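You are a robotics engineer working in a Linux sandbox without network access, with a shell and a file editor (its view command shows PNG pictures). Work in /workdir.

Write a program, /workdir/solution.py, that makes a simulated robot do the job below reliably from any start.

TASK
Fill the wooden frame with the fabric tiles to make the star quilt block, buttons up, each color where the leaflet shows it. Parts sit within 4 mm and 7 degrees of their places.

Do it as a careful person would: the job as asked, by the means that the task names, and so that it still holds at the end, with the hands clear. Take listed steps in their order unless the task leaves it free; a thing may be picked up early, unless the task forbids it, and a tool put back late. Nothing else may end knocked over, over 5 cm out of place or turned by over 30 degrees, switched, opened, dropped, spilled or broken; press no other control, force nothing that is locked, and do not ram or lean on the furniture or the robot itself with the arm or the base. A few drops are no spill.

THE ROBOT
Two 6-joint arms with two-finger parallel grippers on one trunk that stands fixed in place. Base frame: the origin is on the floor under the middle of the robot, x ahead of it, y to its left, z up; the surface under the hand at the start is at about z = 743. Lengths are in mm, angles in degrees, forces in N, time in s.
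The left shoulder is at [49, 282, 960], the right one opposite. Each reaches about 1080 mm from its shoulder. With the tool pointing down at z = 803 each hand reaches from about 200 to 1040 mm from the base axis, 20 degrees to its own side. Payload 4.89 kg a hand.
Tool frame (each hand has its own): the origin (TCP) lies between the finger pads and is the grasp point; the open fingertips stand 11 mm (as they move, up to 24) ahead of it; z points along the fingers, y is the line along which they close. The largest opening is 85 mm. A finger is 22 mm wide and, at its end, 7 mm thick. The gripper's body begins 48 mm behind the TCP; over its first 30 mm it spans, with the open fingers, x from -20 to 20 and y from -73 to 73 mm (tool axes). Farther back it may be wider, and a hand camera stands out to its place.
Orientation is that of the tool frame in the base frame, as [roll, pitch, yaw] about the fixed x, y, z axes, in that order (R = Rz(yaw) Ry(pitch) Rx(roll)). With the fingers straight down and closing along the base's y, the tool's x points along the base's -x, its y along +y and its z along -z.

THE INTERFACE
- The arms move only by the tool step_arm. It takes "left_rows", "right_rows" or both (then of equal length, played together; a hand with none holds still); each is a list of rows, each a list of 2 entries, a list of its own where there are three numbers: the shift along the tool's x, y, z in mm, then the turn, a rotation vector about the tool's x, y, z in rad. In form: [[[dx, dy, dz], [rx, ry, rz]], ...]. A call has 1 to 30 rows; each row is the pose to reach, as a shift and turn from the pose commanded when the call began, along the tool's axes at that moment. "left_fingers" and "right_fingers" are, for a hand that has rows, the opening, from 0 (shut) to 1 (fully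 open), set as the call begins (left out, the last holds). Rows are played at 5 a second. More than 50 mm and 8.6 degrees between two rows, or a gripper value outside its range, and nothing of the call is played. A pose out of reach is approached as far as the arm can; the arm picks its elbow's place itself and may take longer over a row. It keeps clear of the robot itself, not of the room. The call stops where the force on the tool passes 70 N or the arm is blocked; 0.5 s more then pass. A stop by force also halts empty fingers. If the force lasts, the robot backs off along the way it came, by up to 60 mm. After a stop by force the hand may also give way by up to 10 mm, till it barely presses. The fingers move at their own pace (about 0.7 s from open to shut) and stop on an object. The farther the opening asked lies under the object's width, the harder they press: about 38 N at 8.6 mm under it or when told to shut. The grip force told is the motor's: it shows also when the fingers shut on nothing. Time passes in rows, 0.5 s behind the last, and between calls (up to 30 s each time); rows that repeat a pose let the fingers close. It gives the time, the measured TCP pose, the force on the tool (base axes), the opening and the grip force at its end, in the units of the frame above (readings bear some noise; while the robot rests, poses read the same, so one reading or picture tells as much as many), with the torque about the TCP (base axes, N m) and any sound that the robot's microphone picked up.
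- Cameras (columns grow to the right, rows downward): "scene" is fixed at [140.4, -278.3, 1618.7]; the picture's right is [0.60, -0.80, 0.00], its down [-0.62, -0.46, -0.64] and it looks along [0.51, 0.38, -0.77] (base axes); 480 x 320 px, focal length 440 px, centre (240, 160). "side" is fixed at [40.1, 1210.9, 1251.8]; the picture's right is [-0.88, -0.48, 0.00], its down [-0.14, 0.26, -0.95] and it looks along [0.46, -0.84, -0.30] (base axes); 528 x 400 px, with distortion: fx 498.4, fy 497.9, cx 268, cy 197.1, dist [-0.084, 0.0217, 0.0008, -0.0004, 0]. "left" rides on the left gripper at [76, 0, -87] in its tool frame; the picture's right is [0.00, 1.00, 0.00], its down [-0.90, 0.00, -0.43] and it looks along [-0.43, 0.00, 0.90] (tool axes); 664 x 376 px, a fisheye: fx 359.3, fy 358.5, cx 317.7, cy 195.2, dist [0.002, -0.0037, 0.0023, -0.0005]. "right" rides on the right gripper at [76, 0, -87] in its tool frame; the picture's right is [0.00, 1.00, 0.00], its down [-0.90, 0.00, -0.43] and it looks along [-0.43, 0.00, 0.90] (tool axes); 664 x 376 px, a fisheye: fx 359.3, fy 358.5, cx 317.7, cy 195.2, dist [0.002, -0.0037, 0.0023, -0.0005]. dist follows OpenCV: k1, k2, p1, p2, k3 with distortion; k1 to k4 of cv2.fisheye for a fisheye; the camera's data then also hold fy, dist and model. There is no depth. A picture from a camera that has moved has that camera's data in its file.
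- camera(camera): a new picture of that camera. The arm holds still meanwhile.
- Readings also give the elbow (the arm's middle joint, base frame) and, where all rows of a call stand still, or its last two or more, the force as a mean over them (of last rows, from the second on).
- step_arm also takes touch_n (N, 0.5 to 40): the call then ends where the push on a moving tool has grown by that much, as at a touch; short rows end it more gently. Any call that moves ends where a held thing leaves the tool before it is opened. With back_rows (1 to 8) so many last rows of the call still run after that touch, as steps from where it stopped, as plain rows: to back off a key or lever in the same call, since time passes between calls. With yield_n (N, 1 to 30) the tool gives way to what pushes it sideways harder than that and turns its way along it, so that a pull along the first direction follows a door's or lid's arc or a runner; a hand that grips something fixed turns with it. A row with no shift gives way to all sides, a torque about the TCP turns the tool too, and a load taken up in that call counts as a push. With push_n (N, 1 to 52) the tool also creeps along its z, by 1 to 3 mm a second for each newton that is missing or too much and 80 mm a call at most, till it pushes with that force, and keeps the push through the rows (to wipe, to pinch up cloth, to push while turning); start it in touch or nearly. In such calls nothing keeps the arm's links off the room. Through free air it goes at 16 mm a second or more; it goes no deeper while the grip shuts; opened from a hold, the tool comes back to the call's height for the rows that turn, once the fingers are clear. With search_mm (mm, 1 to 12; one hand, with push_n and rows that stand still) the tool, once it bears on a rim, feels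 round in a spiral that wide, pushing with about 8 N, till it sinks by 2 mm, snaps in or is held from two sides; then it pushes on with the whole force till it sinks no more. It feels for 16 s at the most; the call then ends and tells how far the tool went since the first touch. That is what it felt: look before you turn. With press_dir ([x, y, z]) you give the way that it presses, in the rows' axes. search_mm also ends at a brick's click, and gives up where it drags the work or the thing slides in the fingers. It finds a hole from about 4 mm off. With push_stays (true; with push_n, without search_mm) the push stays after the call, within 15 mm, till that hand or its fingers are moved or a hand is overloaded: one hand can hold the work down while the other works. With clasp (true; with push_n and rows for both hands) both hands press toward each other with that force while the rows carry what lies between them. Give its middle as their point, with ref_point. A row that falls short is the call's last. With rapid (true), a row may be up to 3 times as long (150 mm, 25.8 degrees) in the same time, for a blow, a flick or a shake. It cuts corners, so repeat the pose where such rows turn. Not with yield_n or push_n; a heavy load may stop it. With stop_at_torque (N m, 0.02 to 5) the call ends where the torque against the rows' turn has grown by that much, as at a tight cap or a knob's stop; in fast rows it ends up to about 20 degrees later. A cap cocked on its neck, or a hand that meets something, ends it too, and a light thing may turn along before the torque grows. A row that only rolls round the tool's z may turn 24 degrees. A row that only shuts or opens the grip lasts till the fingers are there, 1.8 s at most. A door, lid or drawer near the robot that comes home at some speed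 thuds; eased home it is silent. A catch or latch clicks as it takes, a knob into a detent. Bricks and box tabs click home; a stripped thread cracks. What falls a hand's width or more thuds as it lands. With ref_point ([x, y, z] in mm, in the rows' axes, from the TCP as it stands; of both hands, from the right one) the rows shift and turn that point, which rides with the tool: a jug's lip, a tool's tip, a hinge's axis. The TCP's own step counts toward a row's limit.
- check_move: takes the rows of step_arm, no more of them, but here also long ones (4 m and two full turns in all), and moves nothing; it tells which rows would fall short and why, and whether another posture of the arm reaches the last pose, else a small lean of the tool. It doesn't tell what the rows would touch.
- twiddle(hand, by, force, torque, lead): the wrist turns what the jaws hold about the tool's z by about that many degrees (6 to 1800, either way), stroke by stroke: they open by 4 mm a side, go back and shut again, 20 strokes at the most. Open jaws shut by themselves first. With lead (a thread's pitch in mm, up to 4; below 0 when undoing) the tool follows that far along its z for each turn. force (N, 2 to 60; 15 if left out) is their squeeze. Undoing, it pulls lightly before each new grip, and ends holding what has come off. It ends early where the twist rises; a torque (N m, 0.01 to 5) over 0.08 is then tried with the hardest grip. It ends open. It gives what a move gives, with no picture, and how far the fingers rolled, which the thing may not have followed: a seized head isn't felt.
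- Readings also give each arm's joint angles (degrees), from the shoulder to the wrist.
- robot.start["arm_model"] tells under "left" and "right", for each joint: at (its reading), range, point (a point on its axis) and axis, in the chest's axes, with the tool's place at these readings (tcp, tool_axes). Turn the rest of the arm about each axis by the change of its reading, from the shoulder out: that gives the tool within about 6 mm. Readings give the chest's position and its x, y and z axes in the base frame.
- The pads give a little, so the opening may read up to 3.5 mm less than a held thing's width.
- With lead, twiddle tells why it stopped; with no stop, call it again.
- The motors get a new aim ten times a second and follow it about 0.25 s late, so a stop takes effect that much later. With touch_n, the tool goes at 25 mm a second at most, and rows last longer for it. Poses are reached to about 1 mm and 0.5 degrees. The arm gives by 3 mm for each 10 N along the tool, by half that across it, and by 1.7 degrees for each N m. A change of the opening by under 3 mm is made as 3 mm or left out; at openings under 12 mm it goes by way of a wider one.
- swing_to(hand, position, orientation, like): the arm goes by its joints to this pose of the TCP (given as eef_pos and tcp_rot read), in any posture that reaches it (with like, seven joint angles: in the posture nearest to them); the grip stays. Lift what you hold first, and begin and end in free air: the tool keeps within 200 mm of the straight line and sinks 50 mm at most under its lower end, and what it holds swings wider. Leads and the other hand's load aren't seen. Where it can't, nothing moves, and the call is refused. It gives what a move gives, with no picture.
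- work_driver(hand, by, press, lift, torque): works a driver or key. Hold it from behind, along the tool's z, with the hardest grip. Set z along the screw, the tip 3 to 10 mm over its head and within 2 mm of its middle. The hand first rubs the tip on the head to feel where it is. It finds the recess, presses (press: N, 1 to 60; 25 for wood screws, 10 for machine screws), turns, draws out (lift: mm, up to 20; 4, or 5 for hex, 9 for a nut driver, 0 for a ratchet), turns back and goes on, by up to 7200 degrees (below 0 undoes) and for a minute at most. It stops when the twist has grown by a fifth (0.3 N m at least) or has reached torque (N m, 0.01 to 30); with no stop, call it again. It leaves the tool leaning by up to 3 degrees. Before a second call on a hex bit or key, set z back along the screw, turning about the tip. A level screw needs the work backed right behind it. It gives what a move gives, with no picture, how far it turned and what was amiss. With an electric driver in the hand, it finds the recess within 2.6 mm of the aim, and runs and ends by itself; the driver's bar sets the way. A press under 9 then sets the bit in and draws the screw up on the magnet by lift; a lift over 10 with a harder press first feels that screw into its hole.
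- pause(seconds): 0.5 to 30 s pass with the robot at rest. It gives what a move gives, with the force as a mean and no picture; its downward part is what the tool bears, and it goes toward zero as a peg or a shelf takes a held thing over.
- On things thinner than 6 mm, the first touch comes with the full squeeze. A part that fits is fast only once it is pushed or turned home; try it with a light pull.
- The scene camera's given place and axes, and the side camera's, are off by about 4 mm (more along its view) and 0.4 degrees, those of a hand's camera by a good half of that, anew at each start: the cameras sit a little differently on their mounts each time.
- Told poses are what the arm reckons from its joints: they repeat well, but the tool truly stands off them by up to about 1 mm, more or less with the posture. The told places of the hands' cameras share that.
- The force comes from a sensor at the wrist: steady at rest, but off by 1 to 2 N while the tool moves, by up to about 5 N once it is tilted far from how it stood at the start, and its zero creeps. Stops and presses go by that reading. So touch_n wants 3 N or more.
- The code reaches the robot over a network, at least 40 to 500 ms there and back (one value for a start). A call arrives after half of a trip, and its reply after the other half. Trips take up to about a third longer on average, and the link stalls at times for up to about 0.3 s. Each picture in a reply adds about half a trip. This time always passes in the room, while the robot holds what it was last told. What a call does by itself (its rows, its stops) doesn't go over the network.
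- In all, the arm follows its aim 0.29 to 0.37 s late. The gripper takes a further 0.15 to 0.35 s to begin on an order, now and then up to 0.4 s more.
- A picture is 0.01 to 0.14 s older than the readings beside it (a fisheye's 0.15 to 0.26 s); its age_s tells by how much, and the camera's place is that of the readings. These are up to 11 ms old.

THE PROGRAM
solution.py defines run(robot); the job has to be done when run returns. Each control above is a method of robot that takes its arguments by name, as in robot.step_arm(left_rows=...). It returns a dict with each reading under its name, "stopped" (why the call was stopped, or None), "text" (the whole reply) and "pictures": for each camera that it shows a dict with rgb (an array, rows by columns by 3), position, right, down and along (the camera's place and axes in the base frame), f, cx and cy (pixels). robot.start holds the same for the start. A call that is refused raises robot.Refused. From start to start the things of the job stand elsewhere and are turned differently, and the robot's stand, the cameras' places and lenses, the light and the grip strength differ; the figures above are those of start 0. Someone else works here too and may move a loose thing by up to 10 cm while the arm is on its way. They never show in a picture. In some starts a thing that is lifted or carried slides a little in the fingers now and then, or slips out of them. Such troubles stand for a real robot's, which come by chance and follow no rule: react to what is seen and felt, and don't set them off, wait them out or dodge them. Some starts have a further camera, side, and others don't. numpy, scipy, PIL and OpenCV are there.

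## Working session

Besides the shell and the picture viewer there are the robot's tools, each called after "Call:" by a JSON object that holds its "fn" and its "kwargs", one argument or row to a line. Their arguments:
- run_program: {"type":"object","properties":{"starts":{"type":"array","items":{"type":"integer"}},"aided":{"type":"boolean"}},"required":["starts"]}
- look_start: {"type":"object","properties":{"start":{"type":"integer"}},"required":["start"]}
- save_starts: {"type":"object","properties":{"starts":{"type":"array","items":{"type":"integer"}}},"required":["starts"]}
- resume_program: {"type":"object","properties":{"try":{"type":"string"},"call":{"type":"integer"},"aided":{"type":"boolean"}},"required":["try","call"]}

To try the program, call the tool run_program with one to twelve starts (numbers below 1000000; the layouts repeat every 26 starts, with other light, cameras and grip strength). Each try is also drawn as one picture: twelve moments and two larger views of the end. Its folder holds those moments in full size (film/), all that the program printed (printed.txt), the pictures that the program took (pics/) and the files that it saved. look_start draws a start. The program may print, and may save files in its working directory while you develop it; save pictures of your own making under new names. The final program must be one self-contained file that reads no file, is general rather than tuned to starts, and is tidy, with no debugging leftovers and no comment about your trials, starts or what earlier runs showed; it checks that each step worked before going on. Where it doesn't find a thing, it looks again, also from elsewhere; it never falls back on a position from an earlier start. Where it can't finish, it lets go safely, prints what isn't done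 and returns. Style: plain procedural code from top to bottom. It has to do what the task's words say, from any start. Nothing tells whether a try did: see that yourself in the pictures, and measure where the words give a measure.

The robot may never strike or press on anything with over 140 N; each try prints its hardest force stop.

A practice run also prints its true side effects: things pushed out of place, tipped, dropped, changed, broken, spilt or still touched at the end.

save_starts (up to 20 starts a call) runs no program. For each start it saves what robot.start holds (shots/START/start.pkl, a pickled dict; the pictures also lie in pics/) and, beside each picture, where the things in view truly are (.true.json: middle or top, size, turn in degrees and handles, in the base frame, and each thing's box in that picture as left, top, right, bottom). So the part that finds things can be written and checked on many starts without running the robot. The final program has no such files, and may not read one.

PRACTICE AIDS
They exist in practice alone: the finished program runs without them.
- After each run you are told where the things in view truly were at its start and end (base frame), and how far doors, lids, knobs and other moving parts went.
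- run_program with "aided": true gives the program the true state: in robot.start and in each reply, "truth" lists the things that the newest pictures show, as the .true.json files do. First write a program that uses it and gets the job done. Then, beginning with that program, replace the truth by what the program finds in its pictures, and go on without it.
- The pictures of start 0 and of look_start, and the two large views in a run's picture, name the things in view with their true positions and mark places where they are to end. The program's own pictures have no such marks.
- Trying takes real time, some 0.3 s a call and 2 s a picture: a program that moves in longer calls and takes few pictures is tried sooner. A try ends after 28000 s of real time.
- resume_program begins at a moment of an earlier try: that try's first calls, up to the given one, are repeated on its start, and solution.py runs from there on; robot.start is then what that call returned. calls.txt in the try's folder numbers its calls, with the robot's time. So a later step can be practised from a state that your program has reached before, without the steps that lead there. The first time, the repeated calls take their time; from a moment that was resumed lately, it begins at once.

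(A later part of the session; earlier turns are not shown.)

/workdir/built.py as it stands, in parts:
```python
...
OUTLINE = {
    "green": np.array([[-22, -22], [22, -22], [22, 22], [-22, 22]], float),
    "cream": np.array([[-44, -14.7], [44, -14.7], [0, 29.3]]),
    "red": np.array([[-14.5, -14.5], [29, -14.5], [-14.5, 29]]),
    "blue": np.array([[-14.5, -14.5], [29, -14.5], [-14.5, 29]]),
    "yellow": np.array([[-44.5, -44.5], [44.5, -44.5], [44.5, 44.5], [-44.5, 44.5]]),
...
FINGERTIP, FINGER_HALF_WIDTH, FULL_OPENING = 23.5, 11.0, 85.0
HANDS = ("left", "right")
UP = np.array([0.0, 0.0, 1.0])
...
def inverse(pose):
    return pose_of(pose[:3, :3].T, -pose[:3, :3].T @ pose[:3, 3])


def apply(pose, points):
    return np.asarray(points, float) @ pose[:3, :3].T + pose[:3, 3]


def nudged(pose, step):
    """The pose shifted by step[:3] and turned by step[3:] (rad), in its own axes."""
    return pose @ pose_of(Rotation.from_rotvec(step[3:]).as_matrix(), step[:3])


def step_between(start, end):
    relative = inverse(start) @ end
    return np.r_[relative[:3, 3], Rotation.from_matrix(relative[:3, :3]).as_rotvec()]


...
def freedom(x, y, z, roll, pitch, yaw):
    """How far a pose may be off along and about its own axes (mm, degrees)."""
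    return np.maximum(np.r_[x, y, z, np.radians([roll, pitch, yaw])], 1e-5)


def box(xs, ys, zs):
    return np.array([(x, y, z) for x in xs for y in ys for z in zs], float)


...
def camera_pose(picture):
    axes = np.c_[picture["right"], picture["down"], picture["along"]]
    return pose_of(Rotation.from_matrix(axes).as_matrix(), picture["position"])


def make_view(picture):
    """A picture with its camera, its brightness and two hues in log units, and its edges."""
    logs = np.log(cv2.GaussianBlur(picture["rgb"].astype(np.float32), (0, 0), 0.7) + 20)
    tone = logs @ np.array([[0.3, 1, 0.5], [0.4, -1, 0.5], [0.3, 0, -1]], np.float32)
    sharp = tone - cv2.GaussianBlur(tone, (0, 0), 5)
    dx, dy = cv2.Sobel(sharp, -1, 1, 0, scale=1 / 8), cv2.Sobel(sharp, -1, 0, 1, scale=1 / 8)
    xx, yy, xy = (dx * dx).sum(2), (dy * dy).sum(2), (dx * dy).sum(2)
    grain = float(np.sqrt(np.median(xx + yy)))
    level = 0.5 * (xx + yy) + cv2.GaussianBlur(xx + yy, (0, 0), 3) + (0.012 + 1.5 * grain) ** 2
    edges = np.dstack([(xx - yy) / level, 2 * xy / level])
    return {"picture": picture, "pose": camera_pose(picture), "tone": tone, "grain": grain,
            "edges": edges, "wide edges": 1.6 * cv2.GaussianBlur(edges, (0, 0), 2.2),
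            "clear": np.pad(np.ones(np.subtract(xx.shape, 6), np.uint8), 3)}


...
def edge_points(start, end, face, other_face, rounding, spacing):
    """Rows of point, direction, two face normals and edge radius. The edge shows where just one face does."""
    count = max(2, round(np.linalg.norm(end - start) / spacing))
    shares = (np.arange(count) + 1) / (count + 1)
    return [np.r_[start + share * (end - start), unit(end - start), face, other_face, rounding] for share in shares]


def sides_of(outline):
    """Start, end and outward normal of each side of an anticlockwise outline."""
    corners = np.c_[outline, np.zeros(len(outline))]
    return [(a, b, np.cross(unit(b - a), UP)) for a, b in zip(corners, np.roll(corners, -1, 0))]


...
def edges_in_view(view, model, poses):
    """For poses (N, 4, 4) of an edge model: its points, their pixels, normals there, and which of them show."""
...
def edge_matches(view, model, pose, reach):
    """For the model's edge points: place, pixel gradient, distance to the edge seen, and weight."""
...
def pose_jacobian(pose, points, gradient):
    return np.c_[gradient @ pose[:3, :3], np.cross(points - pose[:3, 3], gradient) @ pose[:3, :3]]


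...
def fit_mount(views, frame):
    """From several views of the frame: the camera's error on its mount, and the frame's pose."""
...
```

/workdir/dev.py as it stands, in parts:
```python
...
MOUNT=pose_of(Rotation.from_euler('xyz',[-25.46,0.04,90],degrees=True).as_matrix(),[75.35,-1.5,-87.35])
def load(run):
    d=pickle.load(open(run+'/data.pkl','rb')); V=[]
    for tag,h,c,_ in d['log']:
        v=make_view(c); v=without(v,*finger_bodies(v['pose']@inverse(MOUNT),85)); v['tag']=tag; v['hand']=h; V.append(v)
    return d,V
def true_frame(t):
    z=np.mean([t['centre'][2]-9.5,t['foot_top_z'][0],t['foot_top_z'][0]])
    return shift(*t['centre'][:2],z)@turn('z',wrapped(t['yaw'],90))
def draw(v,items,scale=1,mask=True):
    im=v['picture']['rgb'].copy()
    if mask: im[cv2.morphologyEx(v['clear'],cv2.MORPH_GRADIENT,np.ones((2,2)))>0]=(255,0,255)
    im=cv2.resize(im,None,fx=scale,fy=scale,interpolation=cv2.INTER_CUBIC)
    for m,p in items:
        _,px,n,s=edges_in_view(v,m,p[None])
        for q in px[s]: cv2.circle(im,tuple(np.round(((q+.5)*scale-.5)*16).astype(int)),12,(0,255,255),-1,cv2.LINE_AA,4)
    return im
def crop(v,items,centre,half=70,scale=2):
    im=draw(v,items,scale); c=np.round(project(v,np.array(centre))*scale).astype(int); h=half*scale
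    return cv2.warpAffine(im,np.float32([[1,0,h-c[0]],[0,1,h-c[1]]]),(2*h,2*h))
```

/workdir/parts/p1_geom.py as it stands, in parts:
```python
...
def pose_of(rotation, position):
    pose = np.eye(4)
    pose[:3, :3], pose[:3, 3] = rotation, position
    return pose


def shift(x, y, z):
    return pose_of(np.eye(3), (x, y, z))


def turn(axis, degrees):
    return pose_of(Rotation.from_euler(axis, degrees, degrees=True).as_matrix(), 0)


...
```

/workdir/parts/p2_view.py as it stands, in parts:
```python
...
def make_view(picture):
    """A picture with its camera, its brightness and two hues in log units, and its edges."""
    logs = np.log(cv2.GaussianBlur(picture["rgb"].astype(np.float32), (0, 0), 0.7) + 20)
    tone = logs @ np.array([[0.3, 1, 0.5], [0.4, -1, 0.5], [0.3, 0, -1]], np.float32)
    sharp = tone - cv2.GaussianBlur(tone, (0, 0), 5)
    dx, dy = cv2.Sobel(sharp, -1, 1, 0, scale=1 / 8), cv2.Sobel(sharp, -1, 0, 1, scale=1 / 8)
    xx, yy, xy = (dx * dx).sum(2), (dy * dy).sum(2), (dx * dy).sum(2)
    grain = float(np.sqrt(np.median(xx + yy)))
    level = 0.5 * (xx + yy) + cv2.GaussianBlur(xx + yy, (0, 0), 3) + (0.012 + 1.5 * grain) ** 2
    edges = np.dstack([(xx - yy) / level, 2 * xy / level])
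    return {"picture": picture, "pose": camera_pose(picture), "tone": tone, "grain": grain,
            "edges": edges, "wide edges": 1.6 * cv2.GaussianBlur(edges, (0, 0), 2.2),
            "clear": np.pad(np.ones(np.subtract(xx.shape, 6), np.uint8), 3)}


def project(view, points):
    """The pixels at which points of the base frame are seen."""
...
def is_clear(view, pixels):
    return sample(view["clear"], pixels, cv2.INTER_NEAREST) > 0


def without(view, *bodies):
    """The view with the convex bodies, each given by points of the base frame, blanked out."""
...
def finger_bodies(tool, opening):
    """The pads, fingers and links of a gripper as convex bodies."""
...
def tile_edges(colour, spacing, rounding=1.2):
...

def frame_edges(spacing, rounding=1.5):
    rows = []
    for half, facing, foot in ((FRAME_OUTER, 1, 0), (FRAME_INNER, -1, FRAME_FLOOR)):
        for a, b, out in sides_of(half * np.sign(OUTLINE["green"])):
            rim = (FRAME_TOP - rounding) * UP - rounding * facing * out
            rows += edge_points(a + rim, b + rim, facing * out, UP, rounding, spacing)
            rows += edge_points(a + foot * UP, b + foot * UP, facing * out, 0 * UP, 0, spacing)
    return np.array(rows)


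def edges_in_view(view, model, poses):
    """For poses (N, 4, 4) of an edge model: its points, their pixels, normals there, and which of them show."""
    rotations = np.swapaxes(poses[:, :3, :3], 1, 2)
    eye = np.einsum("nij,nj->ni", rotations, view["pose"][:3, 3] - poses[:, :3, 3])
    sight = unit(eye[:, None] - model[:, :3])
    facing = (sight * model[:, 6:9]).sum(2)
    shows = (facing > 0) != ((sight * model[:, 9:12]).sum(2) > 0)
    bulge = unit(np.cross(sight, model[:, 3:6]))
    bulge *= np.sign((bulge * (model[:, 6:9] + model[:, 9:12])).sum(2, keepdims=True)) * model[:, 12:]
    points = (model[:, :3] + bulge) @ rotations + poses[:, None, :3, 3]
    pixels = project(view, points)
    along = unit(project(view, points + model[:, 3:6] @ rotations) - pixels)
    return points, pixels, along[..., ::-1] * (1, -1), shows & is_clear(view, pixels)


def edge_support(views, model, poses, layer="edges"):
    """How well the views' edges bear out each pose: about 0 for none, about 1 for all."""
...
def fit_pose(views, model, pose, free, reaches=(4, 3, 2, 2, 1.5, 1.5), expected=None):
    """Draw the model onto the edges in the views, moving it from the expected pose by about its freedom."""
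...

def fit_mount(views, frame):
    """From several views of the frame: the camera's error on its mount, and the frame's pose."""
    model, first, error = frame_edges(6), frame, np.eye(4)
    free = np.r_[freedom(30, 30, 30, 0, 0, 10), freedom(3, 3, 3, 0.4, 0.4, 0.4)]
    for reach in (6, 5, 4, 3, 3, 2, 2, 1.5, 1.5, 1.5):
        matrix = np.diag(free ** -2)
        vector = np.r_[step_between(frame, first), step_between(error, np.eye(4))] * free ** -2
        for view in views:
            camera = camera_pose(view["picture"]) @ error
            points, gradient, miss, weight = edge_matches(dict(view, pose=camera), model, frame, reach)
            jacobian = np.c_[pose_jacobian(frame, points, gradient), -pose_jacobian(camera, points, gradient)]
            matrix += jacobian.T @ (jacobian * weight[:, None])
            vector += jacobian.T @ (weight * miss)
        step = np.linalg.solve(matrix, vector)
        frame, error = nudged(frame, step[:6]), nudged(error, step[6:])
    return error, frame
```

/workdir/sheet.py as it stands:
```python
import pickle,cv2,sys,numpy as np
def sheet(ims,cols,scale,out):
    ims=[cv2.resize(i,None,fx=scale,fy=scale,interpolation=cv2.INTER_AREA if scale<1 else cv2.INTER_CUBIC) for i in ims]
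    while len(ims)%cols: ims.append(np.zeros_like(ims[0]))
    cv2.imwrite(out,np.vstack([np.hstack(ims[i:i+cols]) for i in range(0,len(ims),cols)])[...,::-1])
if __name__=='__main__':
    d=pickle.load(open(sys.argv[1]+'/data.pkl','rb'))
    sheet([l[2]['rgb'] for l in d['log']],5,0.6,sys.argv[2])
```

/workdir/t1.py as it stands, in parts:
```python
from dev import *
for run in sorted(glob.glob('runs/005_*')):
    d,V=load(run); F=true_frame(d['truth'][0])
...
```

View /workdir/v/a.png

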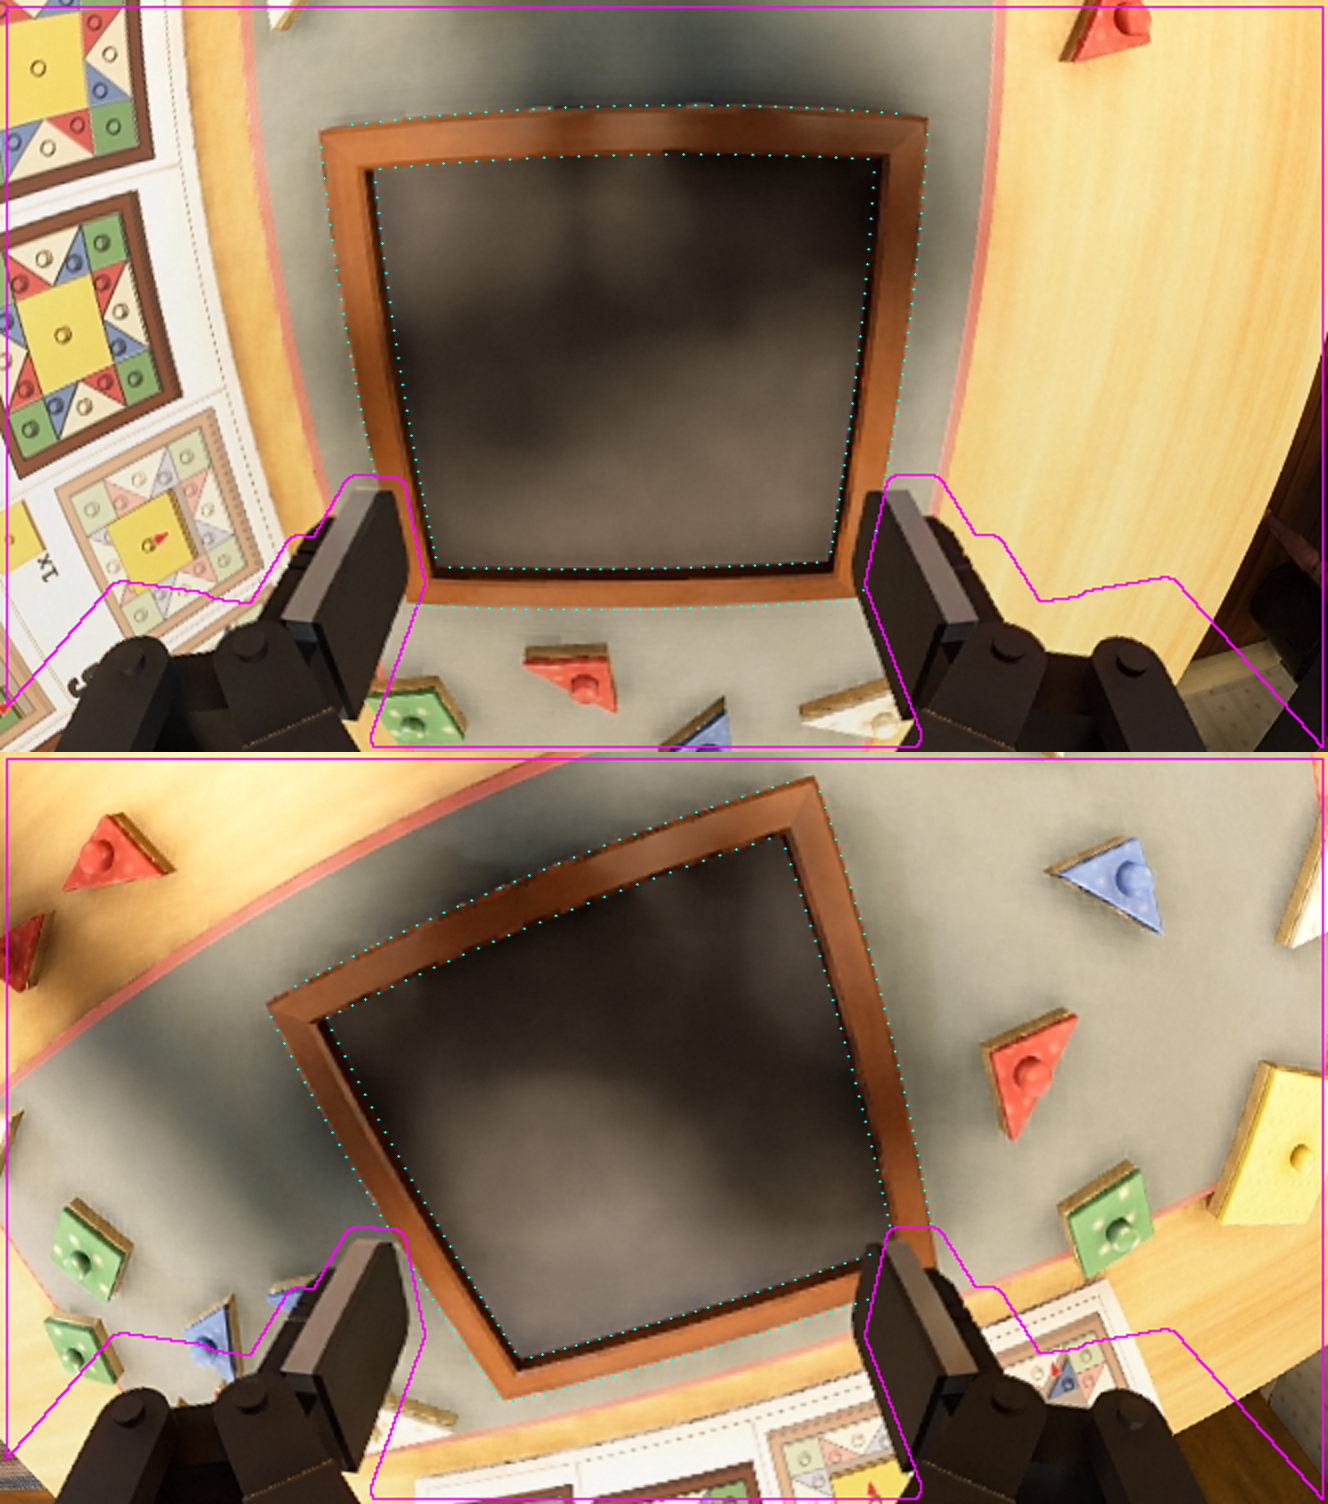

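```bash
cd /workdir; cat > t2.py <<'E'
from dev import *
import built
sets=[]
for run in sorted(glob.glob('runs/005_*')):
    d,V=load(run); F=true_frame(d['truth'][0])
    for h in HANDS:
        vs=[v for v in V if v['hand']==h and v['tag'] in('frame','survey')]
        for v in vs: v.pop('edges');v.pop('wide edges')
        e,f=fit_mount(vs,F); sets.append([run[-7:],h,vs,e,f,F])
def model(D):
    rows=[]
    for k,(facing) in enumerate((1,-1)):
        rh,rz,rr,fh,fz=D[5*k:5*k+5]
        for a,b,out in sides_of(rh*np.sign(OUTLINE['green'])): rows+=edge_points(a+rz*UP,b+rz*UP,facing*out,UP,rr,6)
        for a,b,out in sides_of(fh*np.sign(OUTLINE['green'])): rows+=edge_points(a+fz*UP,b+fz*UP,facing*out,0*UP,0,6)
    return np.array(rows)
for off,lens,tilt in((20,0,0),(100,0,0),(1000,0,0),(100,1,0),(100,0,1)):
  for s in sets:
    for v in s[2]:
        logs=np.log(cv2.GaussianBlur(v['picture']["rgb"].astype(np.float32), (0, 0), 0.7) + off)*(off+100)/120
        v['tone']=logs @ np.array([[0.3, 1, 0.5], [0.4, -1, 0.5], [0.3, 0, -1]], np.float32)
        v['picture'].update(f=359.3,fy=358.5,cx=317.7,cy=195.2)
  D=np.array([105,17.5,1.5,106.5,0,92,17.5,1.5,90.5,8.]);D0=D.copy()
  for it,reach in enumerate((3,3,3,2,2,2,2,1.5)):
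    n=10+15*len(sets);H=np.zeros((n,n));b=np.zeros(n);H[:10,:10]=np.eye(10)/4;b[:10]=(D0-D)/4
    M=model(D);res=[[] for _ in range(4)]
    for i,(nm,h,vs,e,f,F) in enumerate(sets):
        o=10+15*i; free=np.r_[freedom(30,30,30,tilt,tilt,10),freedom(4,4,6,.4,.4,.4),np.array([.02,5,5])*(1 if lens else 1e-5)]
        H[o:o+15,o:o+15]+=np.diag(free**-2); b[o+6:o+12]+=step_between(e,np.eye(4))*free[6:12]**-2
        for v in vs:
            v['pose']=camera_pose(v['picture'])@e
            for t,(ih,iz) in enumerate(((0,1),(3,4),(5,6),(8,9))):
                m=M[(abs(M[:,2]-D[iz])<1e-9)&(abs(abs(M[:,:2]).max(1)-D[ih])<1e-6)]
                P,g,miss,w=edge_matches(v,m,f,reach)
                if not len(P): continue
                L=apply(inverse(f),P); rad=np.where(abs(L[:,:1])>abs(L[:,1:2]),[1,0,0],[0,1,0])*np.sign(L)
                J=np.zeros((len(P),n)); J[:,ih]=((g@f[:3,:3])*rad).sum(1); J[:,iz]=g[:,2]
                if t in(0,2): J[:,ih+2]=np.linalg.norm(g,axis=1)*np.sign(((g@f[:3,:3])*(rad*(1 if t==0 else -1)+UP)).sum(1))
                J[:,o:o+6]=pose_jacobian(f,P,g);J[:,o+6:o+12]=-pose_jacobian(v['pose'],P,g)
                _,px,nn,sh=edges_in_view(v,m,f[None]);px=px[sh];nn=nn[sh]
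                J[:,o+12]=((px-[317.7,195.2])*nn).sum(1);J[:,o+13:o+15]=nn
                H+=J.T@(J*w[:,None]);b+=J.T@(w*miss);res[t]+=list(miss)
    x=np.linalg.solve(H,b);D+=x[:10]
    for i,s in enumerate(sets):
        o=10+15*i;s[4]=nudged(s[4],x[o:o+6]);s[3]=nudged(s[3],x[o+6:o+12])
        for v in s[2]:
            p=v['picture'];p['f']*=1+x[o+12];p['fy']*=1+x[o+12];p['cx']+=x[o+13];p['cy']+=x[o+14]
  print(off,lens,tilt,D,[round(float(np.median(np.abs(r))),2) for r in res])
  if off==100:
   for nm,h,vs,e,f,F in sets:
    s=step_between(np.eye(4),e);s[3:]*=57.3;q=step_between(F,f);q[3:]*=57.3;p=vs[0]['picture']
    print('  ',nm,h[0],s,q,np.array([p['f'],p['cx'],p['cy']]) if lens else '')
E
python3 t2.py
```

```text
20 0 0 [102.98  14.87   3.52 106.05   2.06  89.96  17.24  -0.32  90.49   8.83] [0.24, 0.29, 0.21, 0.21]
100 0 0 [103.39  15.39   3.11 106.08   1.94  90.52  17.05   0.29  90.43   8.62] [0.21, 0.27, 0.2, 0.19]
   _start1 l [ 2.38 -3.11  4.05 -0.49  0.03 -0.16] [ 0.8  -1.03 -0.28 -0.    0.   -0.48] 
   _start1 r [-1.87  1.83 -4.74 -0.02 -0.1   0.31] [ 1.65 -0.7  -0.04  0.   -0.   -0.52] 
   start15 l [ 3.65  0.62 -0.41 -0.06 -0.04  0.16] [-0.58 -0.11  0.8  -0.    0.    0.06] 
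   start15 r [-2.   -0.18  0.09 -0.1   0.36 -0.05] [-0.55 -0.15  0.58 -0.   -0.    0.06] 
   start22 l [ 0.72 -0.61  0.63  0.11  0.28  0.34] [-0.18  0.12 -0.75 -0.   -0.   -0.26] 
   start22 r [-1.28 -1.2  -1.48 -0.01  0.11  0.01] [ 0.53 -0.9   1.05 -0.   -0.   -0.24] 
   _start3 l [ 2.57  0.8  -0.06 -0.29 -0.08 -0.02] [-0.11 -0.79 -0.3  -0.    0.    0.26] 
   _start3 r [-2.46  0.99  1.93 -0.28  0.02  0.1 ] [ 0.08 -1.03 -0.06 -0.   -0.    0.28] 
   _start6 l [ 2.43 -0.78 -4.45 -0.05  0.04 -0.02] [ 0.23 -0.05  0.03 -0.   -0.    0.25] 
   _start6 r [ 2.04 -0.32  5.33 -0.22  0.37 -0.17] [ 0.29 -0.57 -0.43 -0.   -0.    0.22] 
   _start7 l [ 2.52 -4.24 -3.42  0.17 -0.1  -0.2 ] [-0.52 -1.22  0.65  0.    0.    0.42] 
   _start7 r [ 0.46 -1.35 -6.27 -0.46  0.05  0.03] [-0.12  0.02 -0.56 -0.    0.    0.53] 
1000 0 0 [103.72  15.9    2.8  106.12   1.85  91.39  16.71   1.18  90.4    8.54] [0.19, 0.25, 0.21, 0.18]
100 1 0 [103.54  15.4    2.97 106.1    1.94  90.39  17.13   0.12  90.46   8.54] [0.21, 0.26, 0.2, 0.18]
   _start1 l [ 1.92 -3.05  4.65 -0.45 -0.07 -0.15] [ 0.81 -1.03 -0.18 -0.    0.   -0.47] [358.43 316.49 194.99]
   _start1 r [-2.77  1.82 -5.96 -0.21 -0.12  0.33] [ 1.69 -0.67 -0.11  0.   -0.   -0.48] [360.97 316.5  196.28]
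   start15 l [ 2.93  0.53  0.88 -0.19  0.23  0.13] [-0.57 -0.11  0.94 -0.    0.    0.12] [357.57 318.44 195.92]
   start15 r [-1.75 -0.07  0.17  0.02  0.57 -0.07] [-0.56 -0.14  0.69 -0.   -0.    0.07] [359.05 319.3  194.63]
   start22 l [ 0.54 -0.37  0.4   0.22 -0.15  0.35] [-0.2   0.13 -0.68 -0.   -0.   -0.28] [359.41 314.85 194.86]
   start22 r [-1.8  -1.22 -2.08 -0.11  0.07  0.03] [ 0.55 -0.9   1.05 -0.   -0.   -0.23] [360.11 316.84 195.82]
   _start3 l [ 2.18  0.86  0.54 -0.32 -0.01 -0.03] [-0.11 -0.8  -0.19 -0.    0.    0.29] [358.41 317.64 195.44]
   _start3 r [-2.77  0.91  1.46 -0.24  0.03  0.09] [ 0.09 -1.03 -0.1  -0.   -0.    0.3 ] [359.95 317.38 194.84]
   _start6 l [ 1.92 -0.7  -3.73 -0.01 -0.03 -0.03] [ 0.24 -0.05  0.17 -0.   -0.    0.27] [358.26 316.66 195.07]
   _start6 r [ 1.71 -0.31  4.76 -0.24  0.57 -0.16] [ 0.28 -0.58 -0.49 -0.   -0.    0.23] [360.06 318.56 195.37]
   _start7 l [ 1.68 -4.24 -2.09  0.2  -0.12 -0.2 ] [-0.48 -1.2   0.77  0.    0.    0.45] [357.49 316.52 195.06]
   _start7 r [-0.29 -1.53 -7.35 -0.43  0.16  0.02] [-0.09  0.02 -0.69 -0.    0.    0.56] [360.87 317.53 194.84]
100 0 1 [103.08  15.28   3.46 106.1    1.97  90.63  17.08   0.37  90.45   8.67] [0.21, 0.25, 0.2, 0.18]
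   _start1 l [ 2.48 -2.99  4.05 -0.47  0.02 -0.17] [ 0.84 -1.01 -0.33 -0.1   0.06 -0.5 ] 
   _start1 r [-1.81  1.07 -4.64 -0.13 -0.15  0.32] [ 1.69 -0.85 -0.37  0.01 -0.16 -0.57] 
   start15 l [ 3.74  1.09 -0.54  0.02 -0.06  0.16] [-0.54 -0.11  1.   -0.06  0.22  0.02] 
   start15 r [-1.94 -0.06 -0.01 -0.07  0.35 -0.06] [-0.57 -0.12  0.57 -0.1   0.    0.05] 
   start22 l [ 0.66 -1.44  0.81 -0.02  0.3   0.33] [-0.22  0.29 -1.15 -0.17 -0.18 -0.27] 
   start22 r [-1.24 -1.45 -1.45 -0.03  0.08  0.02] [ 0.55 -0.98  0.83 -0.07 -0.09 -0.29] 
   _start3 l [ 2.61  1.07 -0.16 -0.25 -0.09 -0.02] [-0.1  -0.8  -0.24  0.01  0.1   0.25] 
   _start3 r [-2.44  0.87  1.96 -0.3   0.01  0.1 ] [ 0.08 -1.03 -0.2   0.   -0.02  0.28] 
   _start6 l [ 2.41 -0.98 -4.43 -0.08  0.04 -0.02] [ 0.23 -0.04 -0.1  -0.   -0.04  0.25] 
   _start6 r [ 2.13 -0.6   5.44 -0.24  0.35 -0.16] [ 0.27 -0.59 -0.74 -0.06 -0.07  0.19] 
   _start7 l [ 2.62 -3.53 -3.67  0.28 -0.12 -0.2 ] [-0.47 -1.25  0.96  0.04  0.24  0.38] 
   _start7 r [ 0.49 -1.42 -6.18 -0.46  0.04  0.03] [-0.11  0.03 -0.72 -0.01  0.01  0.53] 
```

```bash
cd /workdir; python3 - <<'E'
s=open('parts/p2_view.py').read()
a=s.index('def frame_edges');b=s.index('def edges_in_view')
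s=s[:a]+'''def frame_edges(spacing):
    """The rounded rims and the feet of the frame's outer and inner walls."""
    rows = []
    for half, height, facing, top, rounding in ((103.5, 15.5, 1, 1, 3), (106.1, 1.9, 1, 0, 0),
                                                (91, 16.8, -1, 1, 0.8), (90.4, 8.6, -1, 0, 0)):
        for a, b, out in sides_of(half * np.sign(OUTLINE["green"])):
            rows += edge_points(a + height * UP, b + height * UP, facing * out, top * UP, rounding, spacing)
    return np.array(rows)


'''+s[b:]
s=s.replace("logs = np.log(cv2.GaussianBlur(picture[\"rgb\"].astype(np.float32), (0, 0), 0.7) + 20)","logs = 1.67 * np.log(cv2.GaussianBlur(picture[\"rgb\"].astype(np.float32), (0, 0), 0.7) + 100)")
open('parts/p2_view.py','w').write(s)
E
cat >> dev.py <<'E'
def calibrated(run):
    d,V=load(run); F=true_frame(d['truth'][0]); fr={}
    for h in HANDS:
        e,fr[h]=fit_mount([v for v in V if v['hand']==h and v['tag'] in('frame','survey')],F)
        for v in V:
            if v['hand']==h:
                v['tool']=camera_pose(v['picture'])@inverse(MOUNT); v['pose']=camera_pose(v['picture'])@e
                v['clear'][3:-3,3:-3]=1; v['clear']=without(v,*finger_bodies(v['tool'],85))['clear']
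    return d,V,fr
E
cat > t3.py <<'E'
from dev import *
def fm(D):
    X,Y=np.eye(3)[:2];rows=[];half,tip,xf,xn,out=D
    for s in(1,-1):
        A=lambda x,y,z:np.array([x,s*y,z])
        rows+=edge_points(A(xn,half,tip),A(xf,half,tip),-s*Y,0*UP,0,2)
        rows+=edge_points(A(xf,half,tip),A(xf,half,tip-30),-s*Y,0*UP,0,3)
        rows+=edge_points(A(xn,half,tip),A(xn,out,tip),X,0*UP,0,2)
        rows+=edge_points(A(xn,out,tip),A(xn,out,tip-9),X,0*UP,0,2)
    return np.array(rows)
S=[]
for run in sorted(glob.glob('runs/005_*')):
    d,V,fr=calibrated(run)
    for h in HANDS:
        vs=[dict(v,pose=inverse(v['tool'])@v['pose']) for v in V if v['hand']==h and v['tag'] in('frame','survey')]
        for v in vs: v.pop('edges');v.pop('wide edges')
        S.append([run[-7:]+h[0],vs,np.eye(4)])
D=np.array([42.6,11,-11,11,50])
for it in range(12):
    H=np.diag([1e3,1,1,1,1.]);b=np.zeros(5);H[2:4,2:4]+=1e3;b[2:4]-=1e3*(D[2]+D[3])*0
    for s in S:
        s[2]=fit_pose(s[1],fm(D),np.eye(4),freedom(3,3,3,0,0,0))
        for v in s[1]:
            P,g,m,w=edge_matches(v,fm(D),s[2],2); sh=edges_in_view(v,fm(D),s[2][None])[3][0]
            J=np.stack([((fm(D+.01*e)-fm(D))[sh,:3]*g).sum(1)/.01 if len(fm(D+.01*e))==len(fm(D)) else 0*m for e in np.eye(5)],1)
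            H+=J.T@(J*w[:,None]);b+=J.T@(w*(m+(g@s[2][:3,3])*(it<3)))
    D+=np.linalg.solve(H,b)
print(D)
for s in S: print(s[0],s[2][:3,3],np.median(abs(np.concatenate([edge_matches(v,fm(D),s[2],2)[2] for v in s[1]]))))
sheet([draw(s[1][0],[(fm(D),np.eye(4))],3,0)[660:1128,300:1600] for s in S[:2]],1,1,'v/a.png')
E
python3 t3.py
```

```text
[ 42.6  11.  -11.   11.   50. ]
_start1l [0. 0. 0.] nan
_start1r [0. 0. 0.] nan
start15l [0. 0. 0.] nan
start15r [0. 0. 0.] nan
start22l [0. 0. 0.] nan
start22r [0. 0. 0.] nan
_start3l [0. 0. 0.] nan
_start3r [0. 0. 0.] nan
_start6l [0. 0. 0.] nan
_start6r [0. 0. 0.] nan
_start7l [0. 0. 0.] nan
_start7r [0. 0. 0.] nan
numpy/_core/fromnumeric.py:3860: RuntimeWarning: Mean of empty slice.
  return _methods._mean(a, axis=axis, dtype=dtype,
numpy/_core/_methods.py:144: RuntimeWarning: invalid value encountered in scalar divide
  ret = ret.dtype.type(ret / rcount)
```

View /workdir/v/a.png

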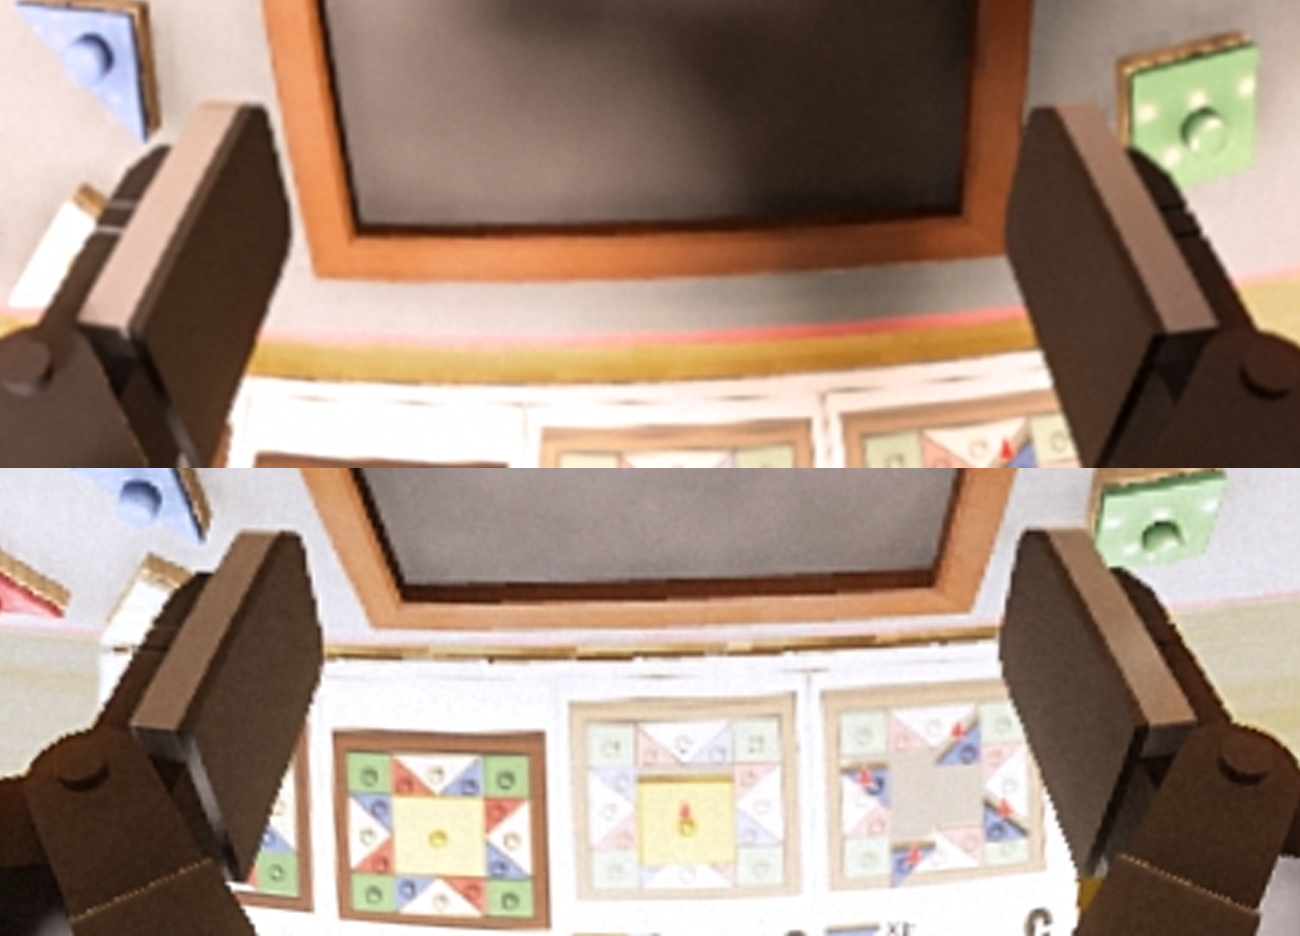

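```bash
cd /workdir; sed -i "s/for v in vs: v.pop('edges');v.pop('wide edges')/for v in vs: v.pop('edges');v.pop('wide edges');v['clear'][:]=1/" t3.py; python3 t3.py
```

```text
[ 42.33  11.18 -10.81  10.69  49.13]
_start1l [ 0.72  0.32 -0.8 ] 0.25107958912849426
_start1r [-0.43 -0.16  0.66] 1.5467271506786346
start15l [ 0.82  0.66 -2.74] 0.22694804519414902
start15r [-1.72 -0.78  1.76] 0.5530434120446444
start22l [ 1.1  -0.08 -0.85] 0.25045912712812424
start22r [-1.31 -0.99  1.82] 1.1558616310358047
_start3l [ 0.37  0.4  -1.37] 0.22757067531347275
_start3r [-2.31 -0.98  2.77] 0.7960420176386833
_start6l [ 0.81  0.6  -1.75] 0.25011900067329407
_start6r [-2.2  -0.95  2.12] 0.5979830250144005
_start7l [ 0.94  0.52 -2.18] 0.22777976840734482
_start7r [-1.42 -0.95  2.17] 0.6548895314335823
```

View /workdir/v/a.png

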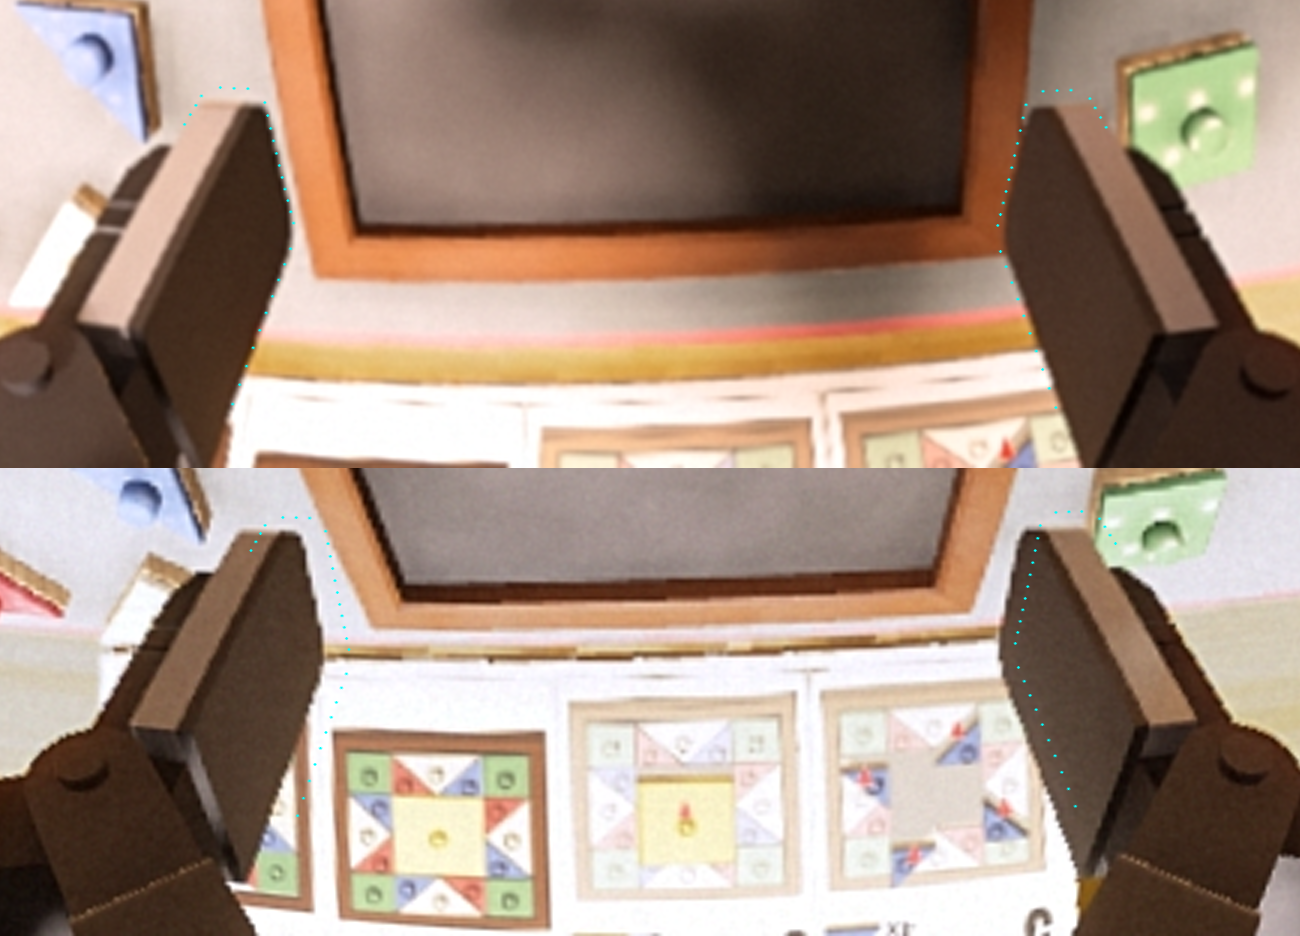

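```bash
cd /workdir; python3 - <<'E'
s=open('dev.py').read()
s=s.replace("for tag,h,c,_ in d['log']:","for tag,h,c,tp in d['log']:").replace("v=without(v,*finger_bodies(v['pose']@inverse(MOUNT),85));","v['tool']=pose_of(tp[1],tp[0]); v=without(v,*finger_bodies(v['tool'],85));").replace("v['tool']=camera_pose(v['picture'])@inverse(MOUNT); ","")
open('dev.py','w').write(s)
E
sed -i "s/D=np.array(\[42.6,11,-11,11,50\])/D=np.array([42.6,10,-11,11,49.5])/; s/freedom(3,3,3,0,0,0))/freedom(3,3,3,0,0,0),(8,6,4,3,2,2,1.5))/" t3.py; python3 t3.py; python3 - <<'E'
from dev import *
for run in sorted(glob.glob('runs/005_*'))[:3]:
    d=pickle.load(open(run+'/data.pkl','rb'))
    for hh in HANDS:
        m=np.array([step_between(pose_of(tp[1],tp[0]),camera_pose(c)) for tag,h,c,tp in d['log'] if h==hh]);m[:,3:]*=57.3
        print(hh,m.mean(0),m.std(0))
E
```

```text
[ 42.78  10.61 -10.77  10.75  49.29]
_start1l [-0.33 -0.02  0.39] 0.44197896495461464
_start1r [-0.43 -0.48  0.25] 0.5449557844549417
start15l [ 0.04  0.56 -1.09] 0.4082847721874714
start15r [ 0.5   0.44 -0.01] 0.5635147131979465
start22l [ 0.05 -0.37  0.61] 0.4314780905842781
start22r [-0.47 -0.36 -1.18] 0.5327305737882853
_start3l [-0.41  0.16  0.22] 0.47035558708012104
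_start3r [-0.1  -0.17  0.17] 0.4201263524591923
_start6l [-0.04  0.33 -0.13] 0.4960309388116002
_start6r [ 0.33  0.01 -0.21] 0.43694560416042805
_start7l [-0.08  0.49 -0.63] 0.4170173145830631
_start7r [0.16 0.55 0.78] 0.4669525623321533
left [ 75.35  -1.56 -87.5  -20.   -20.09  88.38] [0.16 0.16 0.24 0.07 0.06 0.05]
right [ 75.44   1.16 -87.38 -19.98 -20.11  88.37] [0.16 0.24 0.18 0.08 0.05 0.04]
left [ 75.32  -1.58 -87.31 -19.95 -19.93  88.4 ] [0.25 0.25 0.15 0.05 0.05 0.04]
right [ 75.53   1.2  -87.35 -19.96 -19.9   88.42] [0.14 0.18 0.18 0.08 0.04 0.05]
left [ 75.32  -1.59 -87.32 -19.96 -20.07  88.32] [0.14 0.21 0.21 0.07 0.04 0.03]
right [ 75.56   1.16 -87.43 -19.96 -20.07  88.3 ] [0.14 0.19 0.16 0.06 0.05 0.03]
```

```bash
cd /workdir; python3 - <<'E'
s=open('parts/p2_view.py').read()
a=s.index('def fit_mount')
s=s[:a]+'''def scattered(poses, count, free, dice):
    """Random neighbours of each of the poses, and the poses themselves."""
    steps = dice.normal(size=(len(poses) * count, 6)) * free
    moves = np.tile(np.eye(4), (len(steps), 1, 1))
    moves[:, :3, :3], moves[:, :3, 3] = Rotation.from_rotvec(steps[:, 3:]).as_matrix(), steps[:, :3]
    return np.r_[poses, np.repeat(poses, count, 0) @ moves]


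def search_pose(views, model, pose, free):
    """The pose round about the given one at which the model lies best on the views' edges."""
    dice, poses = np.random.default_rng(0), pose[None]
    for count, share in ((600, 1), (30, 0.4), (30, 0.25), (30, 0.12)):
        poses = scattered(poses, count, share * free, dice)
        poses = poses[np.argsort(-edge_support(views, model, poses, "wide edges"))[:10]]
    return poses[0]


def mounted(views, mount):
    return [dict(view, pose=view["tool"] @ mount) for view in views]


def fit_mount(views, mount, frame):
    """From views of the frame past the open fingers: the camera's true pose on the tool, and the frame's pose."""
    pads, rims = pad_edges(), frame_edges(6)
    own = [dict(view, pose=mount, clear=np.ones_like(view["clear"])) for view in views]
    mount = inverse(search_pose(own, pads, np.eye(4), freedom(4, 4, 4, 0, 0, 0))) @ mount
    views = [without(view, *finger_bodies(view["tool"], FULL_OPENING)) for view in mounted(own, mount)]
    frame = search_pose(views, frame_edges(25), frame, freedom(4, 4, 5, 0, 0, 1))
    first_frame, first_mount = frame, mount
    free = np.r_[freedom(30, 30, 30, 0, 0, 10), freedom(3, 3, 3, 0.3, 0.3, 0.3)]
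    for reach in (4, 4, 3, 3, 2, 2, 1.5, 1.5, 1.5):
        matrix = np.diag(free ** -2)
        vector = np.r_[step_between(frame, first_frame), step_between(mount, first_mount)] * free ** -2
        for view, own_view in zip(mounted(views, mount), mounted(own, mount)):
            for seen, model, pose, is_frame in ((view, rims, frame, 1), (own_view, pads, view["tool"], 0)):
                points, gradient, miss, weight = edge_matches(seen, model, pose, reach)
                jacobian = np.c_[is_frame * pose_jacobian(frame, points, gradient),
                                 -pose_jacobian(view["pose"], points, gradient)]
                matrix += jacobian.T @ (jacobian * weight[:, None])
                vector += jacobian.T @ (weight * miss)
        step = np.linalg.solve(matrix, vector)
        frame, mount = nudged(frame, step[:6]), nudged(mount, step[6:])
    return mount, frame


'''
s=s.replace('def edges_in_view','''def pad_edges():
    """The outline of the fully open finger pads as the hand's camera sees it, in the tool frame."""
    corners = np.array([(10.75, 49.3, 1), (10.75, 49.3, 10.6), (10.75, 42.8, 10.6), (-10.75, 42.8, 10.6),
                        (-10.75, 42.8, -19)])
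    return np.array([row for side in (1, -1) for a, b in zip(corners * (1, side, 1), corners[1:] * (1, side, 1))
                     for row in edge_points(a, b, -UP, 0 * UP, 0, 3)])


def edges_in_view''')
open('parts/p2_view.py','w').write(s)
s=open('dev.py').read()
s=s[:s.index('def calibrated')]+'''def calibrated(run,told=True,verbose=False):
    d,V=load(run); F=true_frame(d['truth'][0]); fr={}
    for h in HANDS:
        vs=[v for v in V if v['hand']==h]
        m0=nudged(np.eye(4),np.mean([step_between(v['tool'],v['pose']) for v in vs],0))
        if told:
            for v in vs: v['tool']=v['pose']@inverse(m0)
        fv=[v for v in vs if v['tag'] in('frame',)]
        m,fr[h]=fit_mount(fv,m0,F)
        for v in vs:
            v['pose']=v['tool']@m
            v['clear'][3:-3,3:-3]=1; v['clear']=without(v,*finger_bodies(v['tool'],85))['clear']
        if verbose:
            s=step_between(m0,m);s[3:]*=57.3;q=step_between(F,fr[h]);q[3:]*=57.3
            dv=np.array([step_between(fr[h],fit_pose([v],frame_edges(6),fr[h],freedom(3,3,0,0,0,2)))[:2] for v in vs if v['tag']!='close' and edges_in_view(v,frame_edges(6),fr[h][None])[3].mean()>.35])
            print(run[-7:],h[0],s,q[[0,1,2,5]],np.sqrt((dv**2).mean(0)),len(dv))
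    return d,V,fr
'''
open('dev.py','w').write(s)
E
cat > t4.py <<'E'
from dev import *
for told in(0,1):
  for run in sorted(glob.glob('runs/005_*')): calibrated(run,told,1)
E
python3 t4.py
cat > t5.py <<'E'
from dev import *
K={'large square tile':'yellow','small square tile':'green','large triangle tile':'cream','small triangle tile':'red'}
out=[];ims=[]
for run in sorted(glob.glob('runs/005_*')):
    d,V,fr=calibrated(run)
    for t in d['truth'][1:]:
        if t['tilt']: continue
        c=np.array(t['centre']);k=K[t['name']];h='left' if c[1]>fr['left'][1,3] else 'right'
        vs=[v for v in V if v['hand']==h and is_clear(v,project(v,c+box((-20,20),(-20,20),(0,)))).all()]
        vs=sorted(vs,key=lambda v:np.linalg.norm(v['pose'][:3,3]-c))[:6]
        bc=(OUTLINE[k].max(0)+OUTLINE[k].min(0))/2
        P=np.array([shift(*c)@turn('z',t['yaw']+a)@shift(*-bc,-13) for a in(0,90,180,270)])
        m=tile_edges(k,4);i=np.argmax(edge_support(vs,m,P,'wide edges'))
        p=fit_pose(vs,m,P[i],freedom(5,5,5,10,10,10));q=step_between(P[i],p);q[3:]*=57.3
        out.append((run,k,i,h,[j for j,v in enumerate(V) if any(v is u for u in vs)],p,q,edge_support(vs,m,p[None])[0],P[i]))
        if run.endswith('t7'): ims+=[crop(v,[(m,p)],c,60,2) for v in vs[:2]]
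for k in K.values():
    o=[x for x in out if x[1]==k];print(k,set(x[2] for x in o),np.mean([x[6] for x in o],0),np.std([x[6] for x in o],0),min(x[7] for x in o))
pickle.dump(out,open('fits.pkl','wb'));sheet(ims,8,1,'v/a.png')
E
python3 t5.py
```

```text
_start1 l [ 2.34 -3.15  3.11 -0.51  0.07 -0.07] [ 0.25 -0.77  0.56 -0.55] [0.17 0.17] 5
_start1 r [-1.38  1.52 -4.92 -0.06 -0.13  0.35] [ 1.21 -0.24  0.23 -0.59] [0.17 0.24] 6
start15 l [ 2.55 -0.08  0.39 -0.19  0.18  0.06] [-0.31 -0.12  0.14  0.23] [0.23 0.32] 6
start15 r [-2.56  0.45  0.19  0.    0.45 -0.03] [-0.14 -0.42  0.2   0.06] [0.18 0.28] 6
start22 l [ 0.66 -0.14 -0.03  0.2   0.39  0.22] [-0.51  0.81 -0.41 -0.09] [0.47 0.28] 6
start22 r [-0.99 -2.09 -0.84 -0.03  0.18  0.14] [-0.04 -0.31  0.35 -0.39] [0.19 0.31] 5
_start3 l [ 2.05  0.1  -0.38 -0.42 -0.   -0.14] [-0.26 -0.84  0.07  0.43] [0.21 0.32] 6
_start3 r [-2.53  0.91  1.55 -0.31  0.1   0.03] [-0.19 -0.84  0.38  0.37] [0.23 0.09] 6
_start6 l [ 1.56 -0.96 -4.31 -0.09  0.25 -0.07] [ 0.39  0.26 -0.05  0.38] [0.13 0.09] 6
_start6 r [ 1.85  0.04  5.43 -0.12  0.46 -0.18] [ 0.32 -0.32 -0.85  0.22] [0.32 0.22] 6
_start7 l [ 1.55 -4.81 -2.95  0.06  0.09 -0.29] [-0.41 -1.43  0.54  0.59] [0.16 0.43] 6
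_start7 r [-0.21 -0.89 -6.99 -0.46  0.11  0.1 ] [ 0.28 -0.39  0.18  0.48] [0.14 0.13] 5
_start1 l [ 1.89 -3.39  3.69 -0.58  0.14 -0.35] [ 0.76 -0.96  0.13 -0.26] [0.33 0.18] 5
_start1 r [-0.54  1.37 -4.72 -0.09 -0.4   0.6 ] [ 1.66 -0.69 -0.19 -0.96] [0.54 0.33] 6
start15 l [ 2.45  0.05  0.29 -0.12  0.2   0.03] [-0.57 -0.12  0.25  0.28] [0.23 0.35] 6
start15 r [-2.87  0.55  0.05  0.05  0.55 -0.13] [-0.58 -0.19  0.47  0.15] [0.17 0.36] 6
start22 l [ 1.21 -0.17  0.06  0.17  0.18  0.33] [-0.24  0.21 -0.36 -0.28] [0.32 0.53] 6
start22 r [-0.24 -2.11 -0.87 -0.03 -0.11  0.29] [ 0.47 -0.9   0.05 -0.63] [0.42 0.42] 5
_start3 l [ 2.13  0.05 -0.31 -0.47  0.01 -0.04] [-0.19 -0.77  0.09  0.29] [0.15 0.3 ] 6
_start3 r [-2.04  0.84  1.66 -0.34 -0.07  0.16] [ 0.11 -1.02  0.27  0.2 ] [0.18 0.14] 6
_start6 l [ 1.73 -0.94 -4.42 -0.08  0.17 -0.06] [ 0.23 -0.04  0.03  0.33] [0.13 0.25] 6
_start6 r [ 2.15  0.1   5.38 -0.09  0.34 -0.12] [ 0.33 -0.58 -0.75  0.12] [0.17 0.16] 6
_start7 l [ 1.6  -4.79 -3.09  0.06  0.08 -0.28] [-0.5  -1.23  0.6   0.56] [0.3  0.43] 6
_start7 r [-0.48 -0.86 -6.94 -0.43  0.22  0.05] [-0.08 -0.06  0.12  0.54] [0.14 0.18] 5
yellow {np.int64(0), np.int64(1)} [ 0.01  0.1   1.01 -0.02 -0.67  0.15] [0.32 0.71 0.51 0.31 0.97 0.5 ] 0.7519168002047122
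green {np.int64(0), np.int64(1), np.int64(2), np.int64(3)} [-0.22  0.2   0.18  0.01  0.21 -0.06] [0.57 0.52 0.7  0.74 0.81 0.45] 0.5902303655432226
cream {np.int64(2)} [-0.29 -0.15  1.11 -0.14  0.14 -0.12] [0.65 0.62 0.75 1.79 1.12 0.52] 0.7177017668105602
red {np.int64(0)} [-0.06 -0.17  0.39  0.08  0.28  0.01] [0.49 0.56 0.53 1.12 1.16 0.57] 0.602201883533152
```

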